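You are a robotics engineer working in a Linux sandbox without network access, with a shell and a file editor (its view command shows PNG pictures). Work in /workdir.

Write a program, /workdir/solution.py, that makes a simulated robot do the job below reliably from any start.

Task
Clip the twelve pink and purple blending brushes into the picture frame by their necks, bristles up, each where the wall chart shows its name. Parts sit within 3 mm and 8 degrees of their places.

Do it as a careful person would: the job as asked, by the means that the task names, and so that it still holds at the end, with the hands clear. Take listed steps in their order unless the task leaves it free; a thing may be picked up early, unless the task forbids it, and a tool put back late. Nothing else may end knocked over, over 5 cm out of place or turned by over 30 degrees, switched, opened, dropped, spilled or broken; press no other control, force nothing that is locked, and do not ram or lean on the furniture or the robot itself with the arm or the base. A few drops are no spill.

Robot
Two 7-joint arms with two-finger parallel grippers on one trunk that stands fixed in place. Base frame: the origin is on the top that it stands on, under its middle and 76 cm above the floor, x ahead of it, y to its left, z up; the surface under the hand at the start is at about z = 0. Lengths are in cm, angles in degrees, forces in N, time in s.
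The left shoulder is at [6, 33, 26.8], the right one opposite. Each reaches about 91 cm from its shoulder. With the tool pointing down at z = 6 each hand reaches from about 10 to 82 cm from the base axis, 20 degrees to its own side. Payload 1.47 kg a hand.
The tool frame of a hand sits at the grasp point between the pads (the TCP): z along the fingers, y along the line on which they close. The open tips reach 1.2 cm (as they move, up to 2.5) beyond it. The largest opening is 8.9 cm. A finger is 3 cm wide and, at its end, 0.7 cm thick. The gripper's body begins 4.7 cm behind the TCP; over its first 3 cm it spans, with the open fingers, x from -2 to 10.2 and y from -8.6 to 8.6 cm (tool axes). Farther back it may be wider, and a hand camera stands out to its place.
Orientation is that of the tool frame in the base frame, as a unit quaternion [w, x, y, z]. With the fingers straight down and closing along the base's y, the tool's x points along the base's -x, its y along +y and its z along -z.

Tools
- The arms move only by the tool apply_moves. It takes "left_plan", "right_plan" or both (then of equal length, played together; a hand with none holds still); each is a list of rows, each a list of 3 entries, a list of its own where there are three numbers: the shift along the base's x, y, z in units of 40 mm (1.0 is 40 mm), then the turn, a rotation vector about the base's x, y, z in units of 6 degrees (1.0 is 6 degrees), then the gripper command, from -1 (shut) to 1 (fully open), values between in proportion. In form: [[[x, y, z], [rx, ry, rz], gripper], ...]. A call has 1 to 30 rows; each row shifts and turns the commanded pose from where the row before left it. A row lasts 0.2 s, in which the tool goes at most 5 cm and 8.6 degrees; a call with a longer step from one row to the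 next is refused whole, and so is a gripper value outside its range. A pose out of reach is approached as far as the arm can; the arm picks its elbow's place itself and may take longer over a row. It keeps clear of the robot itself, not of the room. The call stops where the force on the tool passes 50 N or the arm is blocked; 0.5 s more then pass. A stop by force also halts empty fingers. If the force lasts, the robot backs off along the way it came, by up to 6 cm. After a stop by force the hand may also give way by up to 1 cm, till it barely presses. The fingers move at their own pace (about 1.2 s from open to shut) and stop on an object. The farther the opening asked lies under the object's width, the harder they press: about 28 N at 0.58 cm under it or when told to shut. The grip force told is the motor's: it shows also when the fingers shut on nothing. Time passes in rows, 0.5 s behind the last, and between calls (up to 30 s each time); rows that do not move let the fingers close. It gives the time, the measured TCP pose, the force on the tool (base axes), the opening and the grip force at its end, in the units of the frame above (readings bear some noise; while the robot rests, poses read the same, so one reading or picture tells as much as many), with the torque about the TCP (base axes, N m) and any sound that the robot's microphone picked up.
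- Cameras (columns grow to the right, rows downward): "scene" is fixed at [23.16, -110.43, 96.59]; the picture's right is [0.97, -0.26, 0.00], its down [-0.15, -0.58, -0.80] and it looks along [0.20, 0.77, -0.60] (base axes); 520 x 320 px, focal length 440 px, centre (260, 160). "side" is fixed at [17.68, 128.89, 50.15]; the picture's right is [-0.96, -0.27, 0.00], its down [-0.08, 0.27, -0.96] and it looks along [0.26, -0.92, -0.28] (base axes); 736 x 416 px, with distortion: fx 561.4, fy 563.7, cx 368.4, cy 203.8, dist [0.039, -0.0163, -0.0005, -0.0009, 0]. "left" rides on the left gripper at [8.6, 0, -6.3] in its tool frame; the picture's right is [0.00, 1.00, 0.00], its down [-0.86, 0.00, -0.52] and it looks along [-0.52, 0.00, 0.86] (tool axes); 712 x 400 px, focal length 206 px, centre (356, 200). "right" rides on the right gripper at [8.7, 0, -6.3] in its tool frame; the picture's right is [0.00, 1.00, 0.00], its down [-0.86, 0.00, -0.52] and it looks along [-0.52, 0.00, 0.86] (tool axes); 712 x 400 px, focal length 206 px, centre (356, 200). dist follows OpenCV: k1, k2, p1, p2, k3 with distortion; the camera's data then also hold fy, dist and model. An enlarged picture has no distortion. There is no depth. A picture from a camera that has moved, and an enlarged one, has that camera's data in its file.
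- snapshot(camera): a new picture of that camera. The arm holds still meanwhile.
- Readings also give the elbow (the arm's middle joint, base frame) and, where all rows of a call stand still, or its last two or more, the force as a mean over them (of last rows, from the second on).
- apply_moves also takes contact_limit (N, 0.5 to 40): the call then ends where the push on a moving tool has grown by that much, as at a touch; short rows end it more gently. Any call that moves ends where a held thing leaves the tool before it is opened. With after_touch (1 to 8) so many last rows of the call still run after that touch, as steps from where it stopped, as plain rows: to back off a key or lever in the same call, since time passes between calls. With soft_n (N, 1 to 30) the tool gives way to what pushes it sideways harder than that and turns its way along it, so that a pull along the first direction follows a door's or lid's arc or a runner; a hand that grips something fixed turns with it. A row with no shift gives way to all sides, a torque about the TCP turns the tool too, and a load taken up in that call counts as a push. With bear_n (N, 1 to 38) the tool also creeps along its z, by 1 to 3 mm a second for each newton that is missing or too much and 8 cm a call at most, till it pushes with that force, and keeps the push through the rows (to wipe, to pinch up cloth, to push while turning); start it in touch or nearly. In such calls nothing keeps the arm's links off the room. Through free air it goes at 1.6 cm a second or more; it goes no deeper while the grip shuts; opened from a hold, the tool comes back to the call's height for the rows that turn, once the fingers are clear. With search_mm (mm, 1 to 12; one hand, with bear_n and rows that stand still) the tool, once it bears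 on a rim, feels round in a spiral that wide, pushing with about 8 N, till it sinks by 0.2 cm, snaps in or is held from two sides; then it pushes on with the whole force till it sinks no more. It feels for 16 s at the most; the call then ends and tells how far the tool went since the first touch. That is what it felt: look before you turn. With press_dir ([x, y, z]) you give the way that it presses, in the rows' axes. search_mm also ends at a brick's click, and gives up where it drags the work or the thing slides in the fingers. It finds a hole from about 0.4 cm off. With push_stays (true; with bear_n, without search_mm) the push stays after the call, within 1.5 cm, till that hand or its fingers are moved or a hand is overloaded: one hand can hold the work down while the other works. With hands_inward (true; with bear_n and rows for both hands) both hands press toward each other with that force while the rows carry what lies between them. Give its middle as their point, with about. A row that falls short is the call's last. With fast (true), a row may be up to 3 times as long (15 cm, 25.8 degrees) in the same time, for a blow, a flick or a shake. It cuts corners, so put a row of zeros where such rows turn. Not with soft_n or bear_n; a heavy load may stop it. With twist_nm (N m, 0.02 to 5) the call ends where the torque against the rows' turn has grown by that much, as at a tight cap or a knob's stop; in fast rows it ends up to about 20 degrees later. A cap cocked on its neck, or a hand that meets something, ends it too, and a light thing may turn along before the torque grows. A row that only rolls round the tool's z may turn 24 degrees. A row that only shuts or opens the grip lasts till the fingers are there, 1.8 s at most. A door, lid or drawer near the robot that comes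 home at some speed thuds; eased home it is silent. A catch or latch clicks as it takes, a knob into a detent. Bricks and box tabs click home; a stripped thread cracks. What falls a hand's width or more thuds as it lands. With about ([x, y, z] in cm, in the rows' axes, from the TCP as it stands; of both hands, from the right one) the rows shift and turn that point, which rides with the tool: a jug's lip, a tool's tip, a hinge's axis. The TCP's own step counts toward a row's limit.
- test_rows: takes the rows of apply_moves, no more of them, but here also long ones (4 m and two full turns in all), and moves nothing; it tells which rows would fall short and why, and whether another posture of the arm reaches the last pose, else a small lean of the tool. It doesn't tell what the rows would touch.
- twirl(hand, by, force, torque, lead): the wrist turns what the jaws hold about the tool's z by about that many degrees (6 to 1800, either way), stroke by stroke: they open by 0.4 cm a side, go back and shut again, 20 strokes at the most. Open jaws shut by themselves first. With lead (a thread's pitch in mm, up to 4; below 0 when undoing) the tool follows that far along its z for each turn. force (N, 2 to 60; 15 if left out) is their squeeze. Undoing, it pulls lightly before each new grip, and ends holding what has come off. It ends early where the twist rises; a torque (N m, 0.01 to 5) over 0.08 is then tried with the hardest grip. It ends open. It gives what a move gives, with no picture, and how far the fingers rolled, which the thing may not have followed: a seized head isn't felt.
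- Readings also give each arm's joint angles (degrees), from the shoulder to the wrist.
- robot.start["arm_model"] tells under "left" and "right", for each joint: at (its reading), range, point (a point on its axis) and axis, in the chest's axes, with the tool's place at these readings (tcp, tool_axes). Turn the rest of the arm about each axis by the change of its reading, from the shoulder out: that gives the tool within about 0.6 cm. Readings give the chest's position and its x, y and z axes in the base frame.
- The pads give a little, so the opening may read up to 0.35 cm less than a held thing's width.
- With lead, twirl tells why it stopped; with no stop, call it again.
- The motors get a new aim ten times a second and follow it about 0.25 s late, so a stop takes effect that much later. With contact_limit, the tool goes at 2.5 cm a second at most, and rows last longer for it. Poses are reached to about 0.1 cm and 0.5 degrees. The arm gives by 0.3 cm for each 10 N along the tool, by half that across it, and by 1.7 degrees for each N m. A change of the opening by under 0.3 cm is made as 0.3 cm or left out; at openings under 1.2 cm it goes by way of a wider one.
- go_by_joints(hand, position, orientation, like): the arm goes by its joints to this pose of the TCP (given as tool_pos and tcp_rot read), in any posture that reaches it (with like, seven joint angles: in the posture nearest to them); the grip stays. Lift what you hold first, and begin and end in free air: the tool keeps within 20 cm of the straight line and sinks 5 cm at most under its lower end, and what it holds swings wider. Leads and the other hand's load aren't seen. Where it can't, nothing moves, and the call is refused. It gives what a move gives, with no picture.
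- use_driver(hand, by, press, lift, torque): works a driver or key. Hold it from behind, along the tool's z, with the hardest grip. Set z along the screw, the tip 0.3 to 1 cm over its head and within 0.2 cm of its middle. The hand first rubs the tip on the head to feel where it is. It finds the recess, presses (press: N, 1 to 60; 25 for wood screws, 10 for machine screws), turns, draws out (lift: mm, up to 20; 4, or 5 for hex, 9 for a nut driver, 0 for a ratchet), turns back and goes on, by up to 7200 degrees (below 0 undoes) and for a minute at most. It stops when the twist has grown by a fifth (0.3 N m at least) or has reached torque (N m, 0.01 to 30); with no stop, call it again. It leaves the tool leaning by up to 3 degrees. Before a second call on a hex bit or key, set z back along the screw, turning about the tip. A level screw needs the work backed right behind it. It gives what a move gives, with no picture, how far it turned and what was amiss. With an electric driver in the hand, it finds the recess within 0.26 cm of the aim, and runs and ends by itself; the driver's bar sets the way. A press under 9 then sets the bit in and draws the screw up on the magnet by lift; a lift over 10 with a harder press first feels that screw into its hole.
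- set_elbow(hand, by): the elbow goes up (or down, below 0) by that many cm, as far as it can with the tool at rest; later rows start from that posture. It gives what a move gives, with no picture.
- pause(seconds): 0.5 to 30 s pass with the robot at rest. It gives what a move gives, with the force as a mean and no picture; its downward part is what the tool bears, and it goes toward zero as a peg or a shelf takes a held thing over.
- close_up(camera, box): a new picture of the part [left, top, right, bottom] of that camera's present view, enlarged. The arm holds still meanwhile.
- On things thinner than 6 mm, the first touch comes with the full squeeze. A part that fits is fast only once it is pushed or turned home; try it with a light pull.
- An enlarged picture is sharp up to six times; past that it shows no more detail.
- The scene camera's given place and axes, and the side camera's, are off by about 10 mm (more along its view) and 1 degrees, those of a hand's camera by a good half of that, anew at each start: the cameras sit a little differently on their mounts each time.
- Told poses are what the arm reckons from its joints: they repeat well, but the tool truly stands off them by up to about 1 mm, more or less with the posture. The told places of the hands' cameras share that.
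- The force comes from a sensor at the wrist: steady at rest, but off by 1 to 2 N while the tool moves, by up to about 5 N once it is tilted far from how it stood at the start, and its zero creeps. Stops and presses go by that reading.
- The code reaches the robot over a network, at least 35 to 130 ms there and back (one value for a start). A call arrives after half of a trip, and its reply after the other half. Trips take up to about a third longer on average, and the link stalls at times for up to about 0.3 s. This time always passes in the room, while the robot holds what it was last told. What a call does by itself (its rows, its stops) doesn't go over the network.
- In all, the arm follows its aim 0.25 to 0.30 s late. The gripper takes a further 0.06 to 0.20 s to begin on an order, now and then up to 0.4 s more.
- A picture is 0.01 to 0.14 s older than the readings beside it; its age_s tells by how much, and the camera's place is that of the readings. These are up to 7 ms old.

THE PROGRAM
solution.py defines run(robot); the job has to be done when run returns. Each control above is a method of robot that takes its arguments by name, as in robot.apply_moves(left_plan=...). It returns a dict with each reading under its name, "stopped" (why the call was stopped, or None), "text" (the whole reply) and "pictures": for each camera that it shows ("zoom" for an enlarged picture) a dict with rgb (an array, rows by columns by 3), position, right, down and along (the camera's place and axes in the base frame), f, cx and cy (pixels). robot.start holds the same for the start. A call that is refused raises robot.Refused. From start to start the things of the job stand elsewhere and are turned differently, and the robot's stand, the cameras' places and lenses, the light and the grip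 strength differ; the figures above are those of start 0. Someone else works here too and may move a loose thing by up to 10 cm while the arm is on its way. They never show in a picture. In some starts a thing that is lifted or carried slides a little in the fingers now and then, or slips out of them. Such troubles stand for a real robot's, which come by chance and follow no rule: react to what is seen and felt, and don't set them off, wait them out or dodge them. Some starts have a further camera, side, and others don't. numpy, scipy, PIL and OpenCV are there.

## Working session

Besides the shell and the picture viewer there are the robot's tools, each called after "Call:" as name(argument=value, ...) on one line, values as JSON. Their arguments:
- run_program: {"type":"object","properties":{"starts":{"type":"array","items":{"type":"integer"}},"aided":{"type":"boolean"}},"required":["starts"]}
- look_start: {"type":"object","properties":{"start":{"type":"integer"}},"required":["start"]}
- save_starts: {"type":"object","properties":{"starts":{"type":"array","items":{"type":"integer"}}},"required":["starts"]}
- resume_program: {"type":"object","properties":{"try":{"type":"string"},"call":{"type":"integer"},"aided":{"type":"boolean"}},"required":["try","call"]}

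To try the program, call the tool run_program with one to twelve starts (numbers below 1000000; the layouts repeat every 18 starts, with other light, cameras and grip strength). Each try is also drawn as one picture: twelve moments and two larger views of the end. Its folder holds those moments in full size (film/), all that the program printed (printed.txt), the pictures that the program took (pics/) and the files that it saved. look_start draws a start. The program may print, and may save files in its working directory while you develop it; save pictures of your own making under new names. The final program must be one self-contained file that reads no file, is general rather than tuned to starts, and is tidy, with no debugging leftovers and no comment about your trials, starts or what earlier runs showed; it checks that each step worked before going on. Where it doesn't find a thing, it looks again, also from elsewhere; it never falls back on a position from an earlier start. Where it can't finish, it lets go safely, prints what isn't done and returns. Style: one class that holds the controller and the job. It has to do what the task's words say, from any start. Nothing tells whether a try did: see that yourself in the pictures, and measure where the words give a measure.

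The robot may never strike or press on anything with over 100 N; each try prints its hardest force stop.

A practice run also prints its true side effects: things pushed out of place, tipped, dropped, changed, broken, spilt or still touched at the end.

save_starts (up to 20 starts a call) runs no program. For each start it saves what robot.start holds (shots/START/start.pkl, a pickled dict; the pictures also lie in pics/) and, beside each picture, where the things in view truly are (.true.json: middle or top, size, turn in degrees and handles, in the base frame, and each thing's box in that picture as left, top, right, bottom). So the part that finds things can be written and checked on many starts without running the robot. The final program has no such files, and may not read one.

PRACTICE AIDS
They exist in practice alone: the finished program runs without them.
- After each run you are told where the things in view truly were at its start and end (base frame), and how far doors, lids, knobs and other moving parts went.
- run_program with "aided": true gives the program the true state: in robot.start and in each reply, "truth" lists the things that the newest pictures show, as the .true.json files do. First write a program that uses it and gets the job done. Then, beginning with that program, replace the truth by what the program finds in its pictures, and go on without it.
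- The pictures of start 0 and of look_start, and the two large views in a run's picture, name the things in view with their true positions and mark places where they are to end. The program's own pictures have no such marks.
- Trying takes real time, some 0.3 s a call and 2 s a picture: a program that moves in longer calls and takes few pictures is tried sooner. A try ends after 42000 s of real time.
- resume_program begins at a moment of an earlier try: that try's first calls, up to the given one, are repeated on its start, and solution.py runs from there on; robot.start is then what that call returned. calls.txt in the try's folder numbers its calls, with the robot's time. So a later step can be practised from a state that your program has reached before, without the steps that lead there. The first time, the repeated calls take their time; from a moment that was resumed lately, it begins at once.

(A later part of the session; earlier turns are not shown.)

```bash
cd /workdir; cat src/4_reading.py src/5_job.py
```

```text
    # ---------------------------------------------------------------- chart and labels

    def printed_area(self, view):
        """Points on the rays through the corners of the largest printed area in a view."""
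        pixels = np.dstack(np.indices(view.rgb.shape[:2])[::-1])
        rays = np.dstack([(pixels - view.centre) / view.f, np.ones(pixels.shape[:2])]) @ view.axes.T
        points = view.position + 25 * rays
        grey = cv2.GaussianBlur(view.rgb.min(-1).astype(np.float32), (0, 0), 0.8)
        ink = grey < 0.9 * cv2.morphologyEx(grey, cv2.MORPH_CLOSE, np.ones((9, 9), np.uint8))
        ink = (ink & self.visible(view, points, 0.3)).astype(np.uint8)
        lines = cv2.morphologyEx(ink, cv2.MORPH_OPEN, np.ones((1, 51), np.uint8))
        ink[cv2.dilate(lines, np.ones((5, 25), np.uint8)) > 0] = 0
        for step, size in ((cv2.MORPH_CLOSE, 21), (cv2.MORPH_OPEN, 31)):
            ink = cv2.morphologyEx(ink, step, np.ones((size, size), np.uint8))
        count, _, stats, _ = cv2.connectedComponentsWithStats(ink)
        if count < 2:
            return None
        left, top, width, height, _ = stats[1 + stats[1:, 4].argmax()]
        low, high = np.maximum([left - 10, top - 10], 0), np.minimum([left + width + 10, top + height + 10], PICTURE - 1)
        return points[[low[1], high[1]], [low[0], high[0]]]

    @staticmethod
    def chart_cells(view):
        """Upright pictures of the chart's twelve cells in reading order; None unless all of them show."""
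        image = np.ascontiguousarray(view.rgb[::-1, ::-1])
        grey = cv2.GaussianBlur(image.mean(-1).astype(np.float32), (0, 0), 0.7)
        shade = grey / np.maximum(cv2.morphologyEx(grey, cv2.MORPH_CLOSE, np.ones((7, 7), np.uint8)), 1)
        for level in (0.9, 0.93, 0.86, 0.95, 0.8):
            count, labels, stats, _ = cv2.connectedComponentsWithStats((shade > level).astype(np.uint8), None, 4)
            quads = []
            for k in np.flatnonzero((stats[:, 4] > 2500) & (stats[:, 3] > 1.4 * stats[:, 2])):
                hull = cv2.convexHull(np.argwhere(labels == k)[:, ::-1].astype(np.float32))[:, 0]
                quad = hull[(hull @ np.array([[-1, 1, 1, -1], [-1, -1, 1, 1]])).argmax(0)]
                whole = (quad > 1).all() and (quad < PICTURE - 2).all()
                if k and whole and cv2.contourArea(quad) > 0.88 * cv2.contourArea(hull):
                    quads.append(quad)
            areas = np.array([cv2.contourArea(quad) for quad in quads])
            if len(quads) == 12 and areas.min() > 0.5 * areas.max():
                quads.sort(key=lambda quad: quad[:, 1].mean())
                quads = [q for row in (quads[:6], quads[6:]) for q in sorted(row, key=lambda quad: quad[:, 0].mean())]
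                flat = np.float32([[3, 3], [157, 3], [157, 357], [3, 357]])
                return [cv2.warpPerspective(image, cv2.getPerspectiveTransform(quad, flat), (160, 360),
                                            flags=cv2.INTER_CUBIC).astype(np.float32) for quad in quads]
        return None

    @staticmethod
    def trimmed(ink):
        """One line of lettering, cut to its letters and scaled to a standard height."""
        rows = np.flatnonzero(ink.mean(1) > 0.35 * np.percentile(ink.mean(1), 80))
        ink = ink[rows[0]:rows[-1] + 1]
        columns = np.flatnonzero(ink.max(0) > 0.5)
        if len(columns) < 2:
            return np.zeros((LETTER, LETTER), np.float32)
        ink = ink[:, columns[0]:columns[-1] + 1]
        return cv2.resize(ink, (max(round(ink.shape[1] * LETTER / len(ink)), 1), LETTER), interpolation=cv2.INTER_AREA)

    def name_in(self, cell):
        """The name in a cell of the chart, set in one line."""
        white = np.median(np.r_[cell[20:220, 15:40], cell[20:220, 120:145]], (0, 1))
        dark = 1 - (cell / white).max(-1)[238:355, 4:156]
        ink = np.clip(dark / np.percentile(dark, 97), 0, 1)
        bands = np.flatnonzero(np.diff(np.r_[0, (ink[:, 6:-6] > 0.6).sum(1) > 5, 0])).reshape(-1, 2)
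        parts = []
        for top, bottom in bands[bands[:, 1] - bands[:, 0] > 10]:
            parts += [self.trimmed(ink[top:bottom]), np.zeros((LETTER, LETTER // 2), np.float32)]
        return np.hstack(parts[:-1]) if parts else None

    def lettering(self, view, pose):
        """The band along a brush's handle that has the most upright strokes, which is its label's lettering."""
        along, across = np.meshgrid(np.arange(-7.4, 0.4, 0.02), np.arange(0.7, -0.71, -0.02))
        width, thickness, middle = (np.interp(along, HANDLE[:, 0], HANDLE[:, k]) for k in (1, 2, 3))
        height = middle + thickness * np.sqrt(np.maximum(1 - (across / (width + 1e-6)) ** 2, 0))
        image = cv2.GaussianBlur(self.sample(view, to_base(pose, np.dstack([along, across, height]))), (0, 0), 0.6)
        ink = cv2.morphologyEx(image, cv2.MORPH_TOPHAT, np.ones((1, 25), np.uint8)).min(-1) * (np.abs(across) < width)
        rows, columns = np.indices(ink.shape)
        options = [self.pick(ink, np.dstack([columns, rows + lean * (columns - 170)]))
                   for lean in np.arange(-0.07, 0.071, 0.01)]
        strokes = np.array([np.sqrt(np.abs(np.diff(option)) + 0.5).mean(1) for option in options])
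        sums = np.cumsum(strokes, 1)
        merits = [(2 * (sums[:, 3 + size:-3] - sums[:, 3:-3 - size]) - (sums[:, 6 + size:] - sums[:, :-6 - size])
                   - (size - 6) * np.percentile(strokes, 20)) / np.sqrt(size) for size in range(18, 27)]
        size = int(np.argmax([merit.max() for merit in merits]))
        option, top = np.unravel_index(merits[size].argmax(), merits[size].shape)
        band = options[option][top + 4:top + 22 + size]
        return cv2.resize(band, (round(band.shape[1] * LETTER / len(band)), LETTER), interpolation=cv2.INTER_AREA)

    @staticmethod
    def likeness(label, name):
        """How well a name shows in a line of lettering, up to 1, with the widths of its letters left free."""
        def columns(line):
            line = cv2.GaussianBlur(np.pad(line, ((0, 0), (6, 6))), (0, 0), 1.0)
            patches = np.vstack([line[:, k:k + line.shape[1] - 8] for k in range(0, 9, 2)]).T
            patches = patches - patches.mean(1, keepdims=True)
            size = np.linalg.norm(patches, axis=1, keepdims=True)
            return patches / np.hypot(size, 0.1 * np.percentile(size, 80) + 1e-6)

        alike = columns(name) @ columns(label).T
        straight, stayed = np.zeros(alike.shape[1]), np.zeros(alike.shape[1])
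        for row in alike:
            before = np.r_[-1e3, -1e3, np.maximum(straight, stayed)]
            straight, stayed = row + np.maximum(before[1:-1], before[:-2] - 0.4), row + straight - 0.4
        return straight.max() / len(alike)

    # ---------------------------------------------------------------- frame and table

    def top_view(self, views):
        """A map of the table, each point taken from the view that sees it most steeply, as shares of its white."""
        image, steepest = np.zeros(TABLE.shape, np.float32), np.zeros(TABLE.shape[:2])
        for view in views:
            steep = -unit(TABLE - view.position)[..., 2] * self.visible(view, TABLE, 0.4)
            colours = self.sample(view, TABLE)
            seen = colours[steep > 0.6]
            white = np.median(seen[seen.sum(1) >= np.percentile(seen.sum(1), 50)], 0)
            take = steep > np.maximum(steepest, 0.5)
            image[take], steepest[take] = colours[take] / white, steep[take]
        return image

    def frame_in(self, view):
        """The rough pose of the frame's inside, a light rectangle ringed by black, in a view from high up."""
        top = self.top_view([view]).max(-1)
        light = np.where(top > 0, np.clip(6 * top - 2.7, -1, 1), 0).astype(np.float32)
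        depths = np.array([-0.7, -0.4, -0.15, 0.15, 0.4, 0.7])
        best = (-np.inf, None)
        for yaw in range(-44, 45, 2):
            cells = np.round(frame_edge(depths) @ turn([yaw, 0, 0]).T / CELL).astype(int) + 110
            kernel = np.zeros((221, 221), np.float32)
            np.add.at(kernel, (cells[..., 0], cells[..., 1]), -np.sign(depths)[:, None])
            score = cv2.filter2D(light, -1, kernel, borderType=cv2.BORDER_CONSTANT)
            if score.max() > best[0]:
                best = (score.max(), np.r_[TABLE[np.unravel_index(score.argmax(), score.shape)][:2], BACKING, yaw, 0, 0])
        return best[1]

    def fit_frame(self, view, frame):
        """Draws the frame's inner edge to where a view first turns dark. None if it doesn't lie there."""
        image = np.log(view.rgb.max(-1).astype(np.float32) + 12)
        edge, beyond = frame_edge([0, 1])
        normals, depths = beyond - edge, np.linspace(-1.5, 1.5, 121)
        rows = np.c_[normals[:, :2], np.radians(np.cross(edge, normals)[:, 2])]
        for reach in (1.2, 0.6, 0.4):
            lines = to_base(frame, edge[:, None] + normals[:, None] * depths[:, None])
            drop = cv2.filter2D(self.pick(image, self.project(view, lines)), -1, np.sign(np.r_[6:-7:-1])[None] / 6)
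            crest = (drop > 0.3) & (drop >= np.roll(drop, 1, 1)) & (drop >= np.roll(drop, -1, 1)) & (abs(depths) < reach)
            clear = crest.any(1) & self.visible(view, lines[:, ::30], 0.4).all(1)
            if min(clear[:100].sum(), clear[100:200].sum()) < 15:
                return None
            offsets = depths[crest.argmax(1)][clear]
            x, y, yaw = least_squares(lambda change: np.r_[rows[clear] @ change - offsets, 0.1 * change], np.zeros(3),
                                      loss='cauchy', f_scale=reach / 4).x
            frame = compose(frame, np.array([x, y, 0, yaw, 0, 0]))
        return frame if np.median(np.abs(offsets)) < 0.2 else None

    def room_in(self, top):
        """A map of how far each point of the table is from what wasn't seen, or lies on it and is no loose brush."""
        tints = self.tints(200 * top, 1.0)
        slope = np.linalg.norm(np.dstack(np.gradient(tints, axis=(0, 1))), axis=-1)
        bare = (slope < 0.04) & (top.min(-1) > 0.55) & (np.ptp(top, axis=-1) < 0.15)
        for brush in self.brushes:
            bare |= off_line(brush.pose, TABLE) < 2.4
        bare[[0, -1]] = bare[:, [0, -1]] = False
        return cv2.distanceTransform(bare.astype(np.uint8), cv2.DIST_L2, 5) * CELL

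    def floor_at(self, place):
        """The height of what a brush lies on at this place."""
        inside = self.frame is not None and (
            np.abs(to_local(self.frame, place)[:2]) < np.array(FRAME_INSIDE) / 2).all()
        return BACKING if inside else 0.0

    def on_frame(self, pose):
        return (np.abs(to_local(self.frame, np.r_[pose[:2], 0])[:2]) < np.array(FRAME_INSIDE) / 2 + RIM_WIDTH).all()

    def clip_near(self, view, pose, radius):
        """The pose of the clip that a view shows near this one, and the share of its edges that show."""
        normals = unit(np.cross(CLIP_DIRECTIONS, CLIP_POINTS - to_local(pose, view.position)))
        for reach, step, yaws in ((radius, 0.06, [0]), (0.08, 0.02, np.arange(-4, 4.1, 0.5))):
            span = np.arange(-reach, reach + step / 2, step)
            poses = pose + np.array(list(product(span, span, [0], yaws, [0], [0])))
            scores = self.edge_support(view, poses, CLIP_POINTS, normals, len(yaws) == 1).mean(1)
            pose = poses[scores.argmax()]
        return pose, scores.max()

    def align_frame(self, view, index, least):
        """Shifts the frame to where a view shows one of its clips. False if less than this share of the clip shows."""
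        expected = compose(self.frame, self.clips[index])
        clip, share = self.clip_near(view, expected, 1.2)
        if share > least:
            self.frame[:2] += clip[:2] - expected[:2]
        return share > least

    def clips_in(self, view, x):
        """The poses, in the frame's axes, of the clips that a view shows in a row about x, from left to right."""
        found = [self.clip_near(view, compose(self.frame, np.array([x, y, 0, 0, 0, 0])), 1.2) for y in range(-11, 12)]
        clips = []
        for pose, score in sorted(found, key=lambda clip: -clip[1]):
            clip = compose(invert(self.frame), pose)
            if score > 0.4 and all(abs(clip[1] - other[1]) > 2.5 for other in clips):
                clips.append(clip)
        return sorted(clips, key=lambda clip: -clip[1])
    # ---------------------------------------------------------------- getting to know the scene

    def read_chart(self):
        """Reads the twelve cells of the chart on the wall ahead."""
        for hand, x, y, z in (('right', 48, 2, 30), ('left', 48, 12, 30), ('right', 50, -8, 32), ('left', 42, 4, 34)):
            self.make_room(hand, np.array([x, y]))
            if not self.travel(hand, np.array([x, y, z, 0, -68, 0.0])):
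                continue
            area = self.printed_area(self.snapshot(hand))
            cells = None if area is None else self.chart_cells(self.close_up(hand, area))
            self.names = [self.name_in(cell) for cell in cells or []]
            if self.names and all(name is not None for name in self.names):
                return
        raise RuntimeError('the chart could not be read')

    def calibrate(self, hand):
        """Finds how a hand's camera sits on its mount, from views of its side of the table. Gives these views."""
        views, side = [], SIDE[hand]
        for shift in (0, -6, 6):
            self.make_room(hand, np.array([32, (28 + shift) * side]))
            for x, y, z, yaw, pitch in SURVEY:
                if self.travel(hand, np.array([x, (y + shift) * side, z, yaw * side, pitch, 0.0])):
                    views.append(self.snapshot(hand))
            mount = self.solve_mount(views)
            if mount is not None:
                self.mount[hand] = mount
                return [self.correct(view, mount) for view in views]
        raise RuntimeError(f'the {hand} camera could not be calibrated')

    def nearer_hand(self, place):
        return min(SIDE, key=lambda hand: np.linalg.norm(place[:2] - self.shoulder(hand)))

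    def find_frame(self, hand):
        """Looks for the frame from above. Gives the view."""
        places = [np.array([46.0, y]) for y in (4, -8, 16)]
        for place in places if self.frame is None else [self.frame] + places:
            view = self.look_at(hand, place, 38)
            frame = self.fit_frame(view, self.frame_in(view)) if view else None
            if frame is not None:
                self.frame = frame
                return view
        raise RuntimeError('the frame was not found')

    def find_clips(self):
        """Finds the two rows of six clips, each of which lies about where the necks of a row of brushes come."""
        hand = self.nearer_hand(self.frame)
        width = FRAME_INSIDE[1] / 2 - 1
        for x in NECK + np.array([1, -1]) * FRAME_INSIDE[0] / 4:
            for ahead, height in ((4, 18), (8, 20), (-3, 17), (2, 23)):
                view = self.look_at(hand, to_base(self.frame, [x + ahead, 0, 0]), height)
                frame = self.fit_frame(view, self.frame) if view else None
                if frame is None:
                    continue
                self.frame = frame
                view = self.close_up(hand, to_base(self.frame, corners([x - 3, x + 3], [-width, width], [0])))
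                row = self.clips_in(view, x)
                if len(row) == 6:
                    self.clips += row
                    break
            else:
                raise RuntimeError('the clips were not found')

    def read_label(self, view, pose):
        """How well the label of a brush at this pose matches each cell of the chart."""
        label = self.lettering(view, pose)
        return np.array([self.likeness(label, name) for name in self.names])

    def name_of(self, brush):
        """The cell of the chart whose name a brush's label gives; None if it gives none clearly."""
        if brush.reading is None:
            return None
        second, best = np.sort(brush.reading)[-2:]
        return int(brush.reading.argmax()) if best > min(self.legible, max(second + 0.13, 0.55)) else None

    def named(self, index):
        """The loose brush whose label gives the name in this cell of the chart."""
        brushes = [brush for brush in self.brushes if self.name_of(brush) == index]
        return max(brushes, key=lambda brush: brush.reading[index], default=None)

    def seated_pose(self, index):
        return compose(compose(self.frame, self.clips[index]), np.array([-NECK, SEAT, BRUSH_AXIS, 0, 0, 0]))

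    def note_brushes(self, view, place, radius):
        """Brings the list of loose brushes up to date with what a view shows about a place."""
        def shown(pose):
            axis = to_base(pose, grid(np.linspace(-7.5, 7.5, 7), [-1, 1], 0))
            return np.abs(pose[:2] - place[:2]).max() < radius and self.visible(view, axis).all()

        found = [brush for brush in self.brushes_in(view, place, radius) if shown(brush.pose) and not any(
            self.overlap(brush.pose, self.seated_pose(index)) for index in self.clipped)]
        for old, new in product(self.brushes, found):
            if same_place(old.pose, new.pose):
                new.reading, new.failed = old.reading, old.failed
        self.brushes = found + [old for old in self.brushes if not shown(old.pose) and not any(
            self.overlap(old.pose, new.pose) for new in found)]

    def look_around(self, place, height, radius=14):
        """Looks for brushes that lie flat about a place, and reads the labels of those that are new."""
        hand = self.nearer_hand(place)
        view = self.look_at(hand, place, height)
        if view is None:
            return None
        frame = self.fit_frame(view, self.frame) if self.on_frame(place) else None
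        self.frame = self.frame if frame is None else frame
        self.note_brushes(view, place, radius)
        for brush in self.brushes:
            if brush.reading is None and np.abs(brush.pose[:2] - place[:2]).max() < radius:
                label = to_base(brush.pose, corners([-7.5, 0.5], [-1, 1], [0.4]))
                if self.visible(view, label).all():
                    brush.reading = self.read_label(self.close_up(hand, label), brush.pose)
        return view

    def prepare(self):
        self.read_chart()
        views = self.calibrate('right') + self.calibrate('left')
        views.append(self.find_frame('right'))
        self.find_clips()
        for side, x in product(SIDE.values(), (-9, -25)):
            views.append(self.look_around(self.frame[:2] + [x, 31 * side], 28))
        self.free = self.room_in(self.top_view([view for view in views if view]))
        readings = [brush.reading for brush in self.brushes if brush.reading is not None]
        self.legible = max(0.84 * np.median(np.max(readings, 0)), 0.6) if readings else 0.64
        self.last_seen = [self.named(index) for index in range(len(self.clips))]

    # ---------------------------------------------------------------- looking for a brush

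    def follow(self, index, place, height):
        """Looks about a place for a clip's brush, and moves on till it lies flat in the middle of the view."""
        for _ in range(4):
            self.look_around(place, height)
            brush = self.named(index)
            if brush is None or (height < 25 and np.linalg.norm(brush.pose[:2] - place[:2]) < 3):
                return brush
            place, height = brush.pose, 22
        return None

    def examine(self, place, points, height, radius):
        """The brushes about a place, however they lie, from close-ups of these points from three sides."""
        hand, views = self.nearer_hand(place), []
        for offset in np.array([[2, 8, 0], [-6, 0, 0], [2, -8, 0]]) @ turn([self.bearing(hand, place), 0, 0]).T:
            if self.go_above(hand, place[:2] + offset[:2], height):
                views.append(self.close_up(hand, points))
        return self.tumbled_in(views, place, radius) if len(views) > 1 else []

    def lies_flat(self, pose):
        return abs(pose[2] - self.floor_at(pose[:3]) - BRUSH_AXIS) < 0.3 and abs(pose[4]) < 2 and abs(pose[5]) < 15

    def search(self, index, place):
        """Looks about a place for a clip's brush that may have tumbled, going by its colour if its label is hidden."""
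        def unlike(brush):
            change = brush.colour - self.last_seen[index].colour
            return np.linalg.norm(change - 0.6 * change.mean())

        def likely(brushes):
            others = [self.seated_pose(other) for other in self.clipped] + [
                brush.pose for brush in self.brushes if self.name_of(brush) not in (index, None)]
            brushes = [b for b in brushes if unlike(b) < 0.7 and not any(same_place(b.pose, pose) for pose in others)]
            return sorted(brushes, key=lambda brush: unlike(brush) - 2 * brush.quality)

        area = corners(place[0] + np.array([-15, 15]), place[1] + np.array([-15, 15]), [1])
        for rough in likely(self.examine(place, area, 24, 14))[:3]:
            for brush in likely(self.examine(rough.pose, around(rough.pose, 9.5, 4), 19, 3))[:1]:
                if self.lies_flat(brush.pose) or (self.at_clip(index, brush.pose) and abs(brush.pose[5]) < 30):
                    brush = self.follow(index, brush.pose, 22)
                if brush and brush.quality > 0.4:
                    same = [old for old in self.brushes if same_place(old.pose, brush.pose)]
                    brush.failed = [grasp for old in same for grasp in old.failed]
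                    self.brushes = without(self.brushes, *same) + [brush]
                    return brush
        return None

    def find(self, index, doubtful):
        """The brush that belongs in a clip, freshly seen, or None. If `doubtful`, it may no longer lie flat."""
        last = self.last_seen[index] = self.named(index) or self.last_seen[index]
        start = (last.pose if last else self.frame)[:2]
        brush = None if doubtful else self.follow(index, start, 22) or self.follow(index, start, 30)
        for other in self.brushes:
            if not brush and self.name_of(other) is None:
                other.reading = None
        places = corners([24, 38, 52], [-44, -22, 0, 22, 44], [0])[:, :2]
        for place in [start, *sorted(places, key=lambda place: np.linalg.norm(place - start))]:
            if not brush and last and np.linalg.norm(place - start) < 24:
                brush = self.search(index, place)
            brush = brush or self.follow(index, place, 30)
        self.last_seen[index] = brush or last
        return brush
```

```bash
cd /workdir; sed -n 1,250p src/6_handling.py
```

```text
    # ---------------------------------------------------------------- taking and laying down

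    def obstacles(self, brush):
        """Points of the other brushes, the frame and the clips near a brush."""
        span = np.arange(-10, 10, 0.15)
        x, y, _ = to_local(self.frame, brush.pose[:3])
        frame = grid(x + span, y + span, 0.0).reshape(-1, 3)
        frame[:, 2] = rim_height(frame)
        for clip in self.clips:
            frame[(np.abs(frame[:, :2] - clip[:2] + [0, 0.1]) < [0.4, 1.0]).all(1), 2] = 1.0
        frame = frame[(np.abs(frame[:, :2]) < np.array(FRAME_INSIDE) / 2 + RIM_WIDTH).all(1)]
        others = [other.pose for other in without(self.brushes, brush)] + [self.seated_pose(k) for k in self.clipped]
        return np.vstack([to_base(self.frame, frame)] + [
            to_base(pose, SURFACE) for pose in others if np.linalg.norm(pose[:2] - brush.pose[:2]) < 18])

    def fingers_at(self, brush, grasp, obstacles):
        """For a grasp: the tool's pose, the opening, and the least room that this leaves beside a finger."""
        along, yaw, pitch = grasp
        middle = np.r_[to_base(brush.pose, [along, 0, 0]), brush.pose[3:5], 0]
        corner = turn([yaw, pitch, 0]) @ [1.5 * np.sign(pitch), 0, -FINGER_TIP]
        tips = TIP_HEIGHT - BRUSH_AXIS + OVER_RIM * (along > NECK and abs(brush.pose[5]) < 35)
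        tool = compose(middle, np.r_[[0, 0, tips] - corner, yaw, pitch, 0])

        def beside(points):
            x, y, z = to_local(tool, points).T
            near = (np.abs(x) < 1.65) & (z > -FINGER_TIP)
            return y[near], np.where(z[near] + FINGER_TIP > 1.3, 1.4, FINGER_THICKNESS)

        own, _ = beside(to_base(brush.pose, SURFACE))
        y, thickness = beside(obstacles)
        gaps = np.array([np.min((-y - thickness)[y <= 0], initial=9) + own.min(),
                         np.min((y - thickness)[y > 0], initial=9) - own.max()])
        low, high = np.array([own.min(), own.max()]) + np.clip(gaps / 2, 0.08, 0.45) * [-1, 1]
        return compose(tool, np.array([0, (low + high) / 2, 0, 0, 0, 0])), high - low, gaps.min() / 2

    def choose_grasp(self, hand, brush, grasps):
        """The handiest grasp in reach that is least like those that have failed on a brush as it lies, or None."""
        obstacles, options = self.obstacles(brush), []
        handy = 0 if 45 < -SIDE[hand] * brush.pose[5] < 135 else 180      # so that one pass turns it upright
        for grasp in grasps:
            tool, _, room = self.fingers_at(brush, grasp, obstacles)
            along, yaw, pitch = grasp
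            cost = 0.1 * abs(along - GRIP) if grasp in CLIPPING_GRASPS else (
                1 + 0.05 * abs(along) + 0.02 * abs(pitch) + 0.1 * (yaw != handy))
            cost += 2 * max(0.3 - room, 0) + 10 * (room < 0.1) + 20 * brush.failed.count(grasp)
            cost += sum(1 + (abs(pitch) == abs(failed[2])) for failed in brush.failed if abs(along - failed[0]) < 1.1)
            options.append((cost, grasp, tool))
        for margin, (_, grasp, tool) in product((1.5, 0), sorted(options, key=lambda option: option[0])):
            nearer = tool + np.r_[margin * unit(self.shoulder(hand) - tool[:2]), 0, 0, 0, 0]
            if self.reaches(hand, *self.route(hand, backed(tool, *VIEWING), CRUISE), tool, nearer):
                return grasp
        return None

    def look_closely(self, hand, brush):
        """Measures a brush, its neighbours and any clip by its neck from just above them."""
        view = self.close_up(hand, around(brush.pose, width=4))
        pose, quality = self.fit_level(view, brush.pose)
        require(quality > 0.25, 'the brush is no longer where it was')
        brush.pose = pose
        neck = to_local(self.frame, to_base(pose, [NECK, 0, 0]))
        distances = [np.linalg.norm(clip[:2] - neck[:2]) for clip in self.clips]
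        if min(distances) < 3.5:
            self.align_frame(view, int(np.argmin(distances)), 0.36)
        for other in without(self.brushes, brush):
            if np.linalg.norm(other.pose[:2] - pose[:2]) < 6:
                refined, quality = self.fit([view], other.pose, 0.15 * LEVEL)
                other.pose = refined if quality > 0.35 else other.pose

    def take(self, hand, brush, grasp):
        """Takes hold of a brush as it lies."""
        brush.failed.append(grasp)
        tool, self.grip[hand], _ = self.fingers_at(brush, grasp, self.obstacles(brush))
        require(self.travel(hand, backed(tool, *VIEWING)), 'the hand did not get above the brush')
        self.look_closely(hand, brush)
        self.unloaded[hand] = self.now[hand + '_force'][2]
        tool, opening, _ = self.fingers_at(brush, grasp, self.obstacles(brush))
        if abs(opening - self.grip[hand]) > 0.3:
            self.set_grip(hand, opening)
        self.move(hand, backed(tool, 4.5), backed(tool, 1.6))
        if not self.move(hand, backed(tool, -0.35 * brush.tumbled), stride=0.2, contact_limit=3):
            self.move(hand, backed(self.pose(hand), 0.1))
        elif self.pose(hand)[2] > tool[2] + 0.06:
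            self.move(hand, tool, contact_limit=3)
        if self.pose(hand)[2] > tool[2] + 0.25 + 0.1 * brush.tumbled or not 0.3 < self.set_grip(hand, 0) < 2.8:
            self.set_grip(hand, opening)
            self.move(hand, backed(tool, 4.5))
            raise RuntimeError('the fingers did not get the brush')
        self.brushes = without(self.brushes, brush)
        brush.origin = np.r_[brush.pose[:2], brush.pose[2] - BRUSH_AXIS, brush.pose[3], 0, 0]
        self.note_hold(hand, brush, grasp)

    def note_hold(self, hand, brush, grasp):
        """Notes how a brush sits in the fingers, which have drawn it into line and turned it flat or on edge."""
        brush.hand, brush.grasp, brush.held = hand, grasp, compose(invert(self.pose(hand)), brush.pose)
        brush.held[[1, 3]] = 0, grasp[1]
        if brush.tumbled and grasp[0] < NECK:
            between = np.interp(grasp[0] + np.linspace(-1.5, 1.5, 7), HANDLE[:, 0], HANDLE[:, 1:3].sum(1)).max()
            on_edge, roll = self.now[hand + '_opening'] < between - 0.05, brush.held[5]
            brush.held[5] = np.copysign(90, roll) if on_edge else 180 * (abs(roll) > 90)
        brush.pose, self.carried = compose(self.pose(hand), brush.held), brush

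    def lift(self, hand):
        """Lifts the carried brush. If the weight shows that the frame comes with it, sets it back and lets go."""
        start = self.pose(hand)
        if self.on_frame(self.carried.pose) and start[2] < CARRY - 2:
            self.release_frame(OTHER[hand])       # a caught brush would lever the frame against that hand
            self.move(hand, raised(start, start[2] + 2), stride=0.7)
            if self.unloaded[hand] - self.call('pause', seconds=0.5)[hand + '_force'][2] > CAUGHT:
                self.move(hand, start, stride=0.3, contact_limit=8)
                self.let_go(hand)
                raise RuntimeError('the brush is caught on the frame')
        return self.rise(hand, CARRY)

    def let_go(self, hand):
        """Opens just wide enough to free the carried brush, and backs off."""
        brush, self.carried = self.carried, None
        brush.reading, brush.failed = None, []
        self.brushes.append(brush)
        self.set_grip(hand, max(self.now[hand + '_opening'] + 0.7, 1.8))
        self.move(hand, backed(self.pose(hand), 3.5), backed(self.pose(hand), *VIEWING), stride=2.0)

    def free_spots(self, hand, side):
        """Poses for the carried brush on the bare table, the handiest first.

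        With a side other than 0 they are in reach of the hand on that side, and if possible on that side of the frame.
        """
        spots = corners(np.arange(16, 62, 2), np.arange(-56, 57), [-90, -45, -20, 0, 20, 45, 90])
        middles, ways = spots[:, :1] + 1j * spots[:, 1:2], np.exp(1j * np.radians(spots[:, 2:]))
        lines = middles + ways * np.linspace(-6.5, 6.5, 7)
        lines = np.dstack([lines.real, lines.imag, np.zeros(lines.shape)])
        in_frame = to_local(self.frame, lines)[..., :2]
        room = np.min([self.pick(self.free, (lines - TABLE[0, 0])[..., 1::-1] / CELL),
                       (np.abs(in_frame) - np.array(FRAME_INSIDE) / 2).max(-1) - RIM_WIDTH,
                       *(off_line(other.pose, lines) - 1.2 for other in self.brushes)], (0, 2))
        grasps = middles + ways * [GRIP, self.carried.grasp[0]]
        reach = {name: np.abs(grasps - complex(*self.shoulder(name))) for name in SIDE}
        nearest = np.min([np.abs(grasps), *reach.values()], (0, 2))       # to the trunk and the shoulders
        cost = (np.linalg.norm(spots[:, :2] - self.carried.pose[:2], axis=1) + 0.05 * np.abs(spots[:, 2])
                + 15 * np.maximum(3.2 - room, 0) + 5 * np.maximum(28 - nearest, 0)
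                + 2 * np.maximum(reach[hand].max(1) - 58, 0) + 30 * (side * in_frame[:, 3, 1] < 3 * abs(side)))
        good = (room > 2.2) & (nearest > 22) & (reach[hand].max(1) < 68)
        if side:
            good &= reach['left' if side > 0 else 'right'][:, 0] < SPAN - 2
        chosen = []
        for x, y, yaw in spots[good][cost[good].argsort()]:
            if len(chosen) < 5 and all(np.hypot(x - other[0], y - other[1]) > 4 for other in chosen):
                chosen.append(np.array([x, y, 0, yaw, 0, 0]))
        return chosen

    def tool_over(self, spot):
        """The tool's pose that sets the carried brush down on a spot, as flat and upright as the hand can lean."""
        held = self.carried.held
        tool = compose(spot + [0, 0, 0, 0, 0, held[5] * (abs(held[5]) > 20)], invert(held))
        tool[4:] = np.clip(tool[4:], [-25, -20], [55, 20])
        tips = corners([-1.5, 1.5], [-1.7, 1.7], [-FINGER_TIP])
        return raised(tool, spot[2] + tool[2] - to_base(tool, np.r_[to_base(held, SURFACE), tips])[:, 2].min())

    def lay_down(self, hand, index):
        """Lays the carried brush on a free spot for the hand that is to clip it, or failing that wherever it can."""
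        side = self.side_of(index) * (abs(self.carried.held[5]) < 45)
        spots = self.free_spots(hand, side) + self.free_spots(hand, 0) + [self.carried.origin]
        for direct, spot in product((True, False), spots) if self.lift(hand) else []:
            tool = self.tool_over(spot)
            above = raised(tool, tool[2] + 3)
            self.make_room(hand, spot)
            if direct and not self.reaches(hand, *self.route(hand, above, CARRY), tool):
                continue
            if self.travel(hand, above, CARRY):
                self.move(hand, raised(tool, tool[2] - 0.3), stride=0.3, contact_limit=4)
                if self.pose(hand)[2] < tool[2] + 1.2:
                    return self.let_go(hand)
        return self.set_down_here()

    def set_down_here(self):
        """Lowers the carried brush until it touches something, and lets go of it."""
        hand = self.carried.hand
        self.move(hand, raised(self.pose(hand), FINGER_TIP), stride=0.3, contact_limit=4)
        self.let_go(hand)

    def pass_over(self, giver):
        """Turns the carried brush by a quarter or a half turn, by passing it between hands that lean to each other."""
        taker, brush = OTHER[giver], self.carried
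        along, yaw, _ = brush.grasp
        grasp = (along + 4.7 if along <= -3 else min(GRIP, along - 4.5), yaw, 0)
        lean = 90 if abs(brush.held[5]) > 135 else 50
        upright = {hand: np.array([MEETING[0], 16 * SIDE[hand], MEETING[1], 180, 0, 0]) for hand in SIDE}
        leaning = {hand: upright[hand] + np.array([0, -6, 0, 0, 0, lean]) * SIDE[hand] for hand in SIDE}
        require(self.lift(giver), 'the brush could not be lifted')
        self.release_frame(taker)
        self.grip[taker] = 4.5
        for hand in (taker, giver):
            self.make_room(hand, upright[hand] + [0, 14 * SIDE[hand], 0, 0, 0, 0])
            require(self.travel(hand, upright[hand]), 'the hands did not get to each other')
        try:
            require(self.move(giver, leaning[giver], backed(leaning[giver], -8)), 'the brush could not be held out')
            tool = backed(np.r_[to_base(brush.pose, [grasp[0], 0, 0]), leaning[taker][3:]], FINGER_TIP - 0.8)
            require(self.move(taker, backed(tool, 8), backed(tool, 3)) and self.move(taker, tool, contact_limit=4)
                    and self.set_grip(taker, 0) > 0.3, 'the other hand did not get the brush')
            self.note_hold(taker, brush, grasp)
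        finally:
            holder = brush.hand
            self.set_grip(OTHER[holder], 4.5)
            for hand in (OTHER[holder], holder):
                self.move(hand, backed(self.pose(hand), 6), upright[hand])

    # ---------------------------------------------------------------- holding the frame

    def hold_frame(self, hand, index):
        """Presses the rim down on this hand's side, in line with a clip, so that clipping won't shove the frame."""
        if self.holder == (hand, index // 6) and self.now[hand + '_force'][2] > 0.6 * HOLD_DOWN:
            return
        self.find_frame(hand)
        side = SIDE[hand]
        spot = compose(self.frame, np.array([self.clips[index][0], side * (FRAME_INSIDE[1] / 2 + 2.2),
                                             RIM - BACKING + FINGER_TIP, -90 * side, min(-12 * side, 0), 0]))
        self.grip[hand] = 0.0
        require(self.travel(hand, raised(spot, spot[2] + 1.5)), 'the hand did not get above the rim')
        self.holder = (hand, index // 6)
        self.move(hand, raised(spot, spot[2] - 1.2), stride=0.2, contact_limit=3)
        require(abs(self.pose(hand)[2] - spot[2]) < 0.9, 'the rim was not felt')
        way = unit(np.r_[0.3 * unit(self.shoulder(hand) - spot[:2]), -1])       # the arm gives outward as it presses
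        self.call('apply_moves', **{hand + '_plan': [self.row(hand)] * 4}, bear_n=HOLD_DOWN, push_stays=True,
                  press_dir=way.tolist())
        require(self.now[hand + '_force'][2] > 0.6 * HOLD_DOWN, 'the frame is not held')

    def release_frame(self, hand):
        if self.holder and self.holder[0] == hand:
            self.holder = None
            self.rise(hand, CRUISE)

    # ---------------------------------------------------------------- clipping

    def neck_error(self, index, pose):
        """How far a brush at this pose is from sitting in a clip: along, across, in height and in yaw."""
        clip = compose(self.frame, self.clips[index])
        neck = to_local(clip, to_base(pose, [NECK, 0, 0])) - [0, SEAT, BRUSH_AXIS]
        return np.r_[neck, wrap(pose[3] - clip[3])]

    def is_seated(self, index, pose, slack):
        along, across, _, yaw = self.neck_error(index, pose)
        return np.hypot(along, across) < slack and abs(yaw) < 15 * slack

    def at_clip(self, index, pose):
        """Whether a brush at this pose has its neck under a clip's tongue, so that it must not be lifted."""
        along, across, height, yaw = self.neck_error(index, pose)
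        return -1.2 < along < 3.5 and -1.6 < across < 0.6 and height < 0.6 and abs(yaw) < 40

    def tool_for_neck(self, index, across):
        """The tool's pose that has the carried brush's neck lowest at this place across a clip.
```

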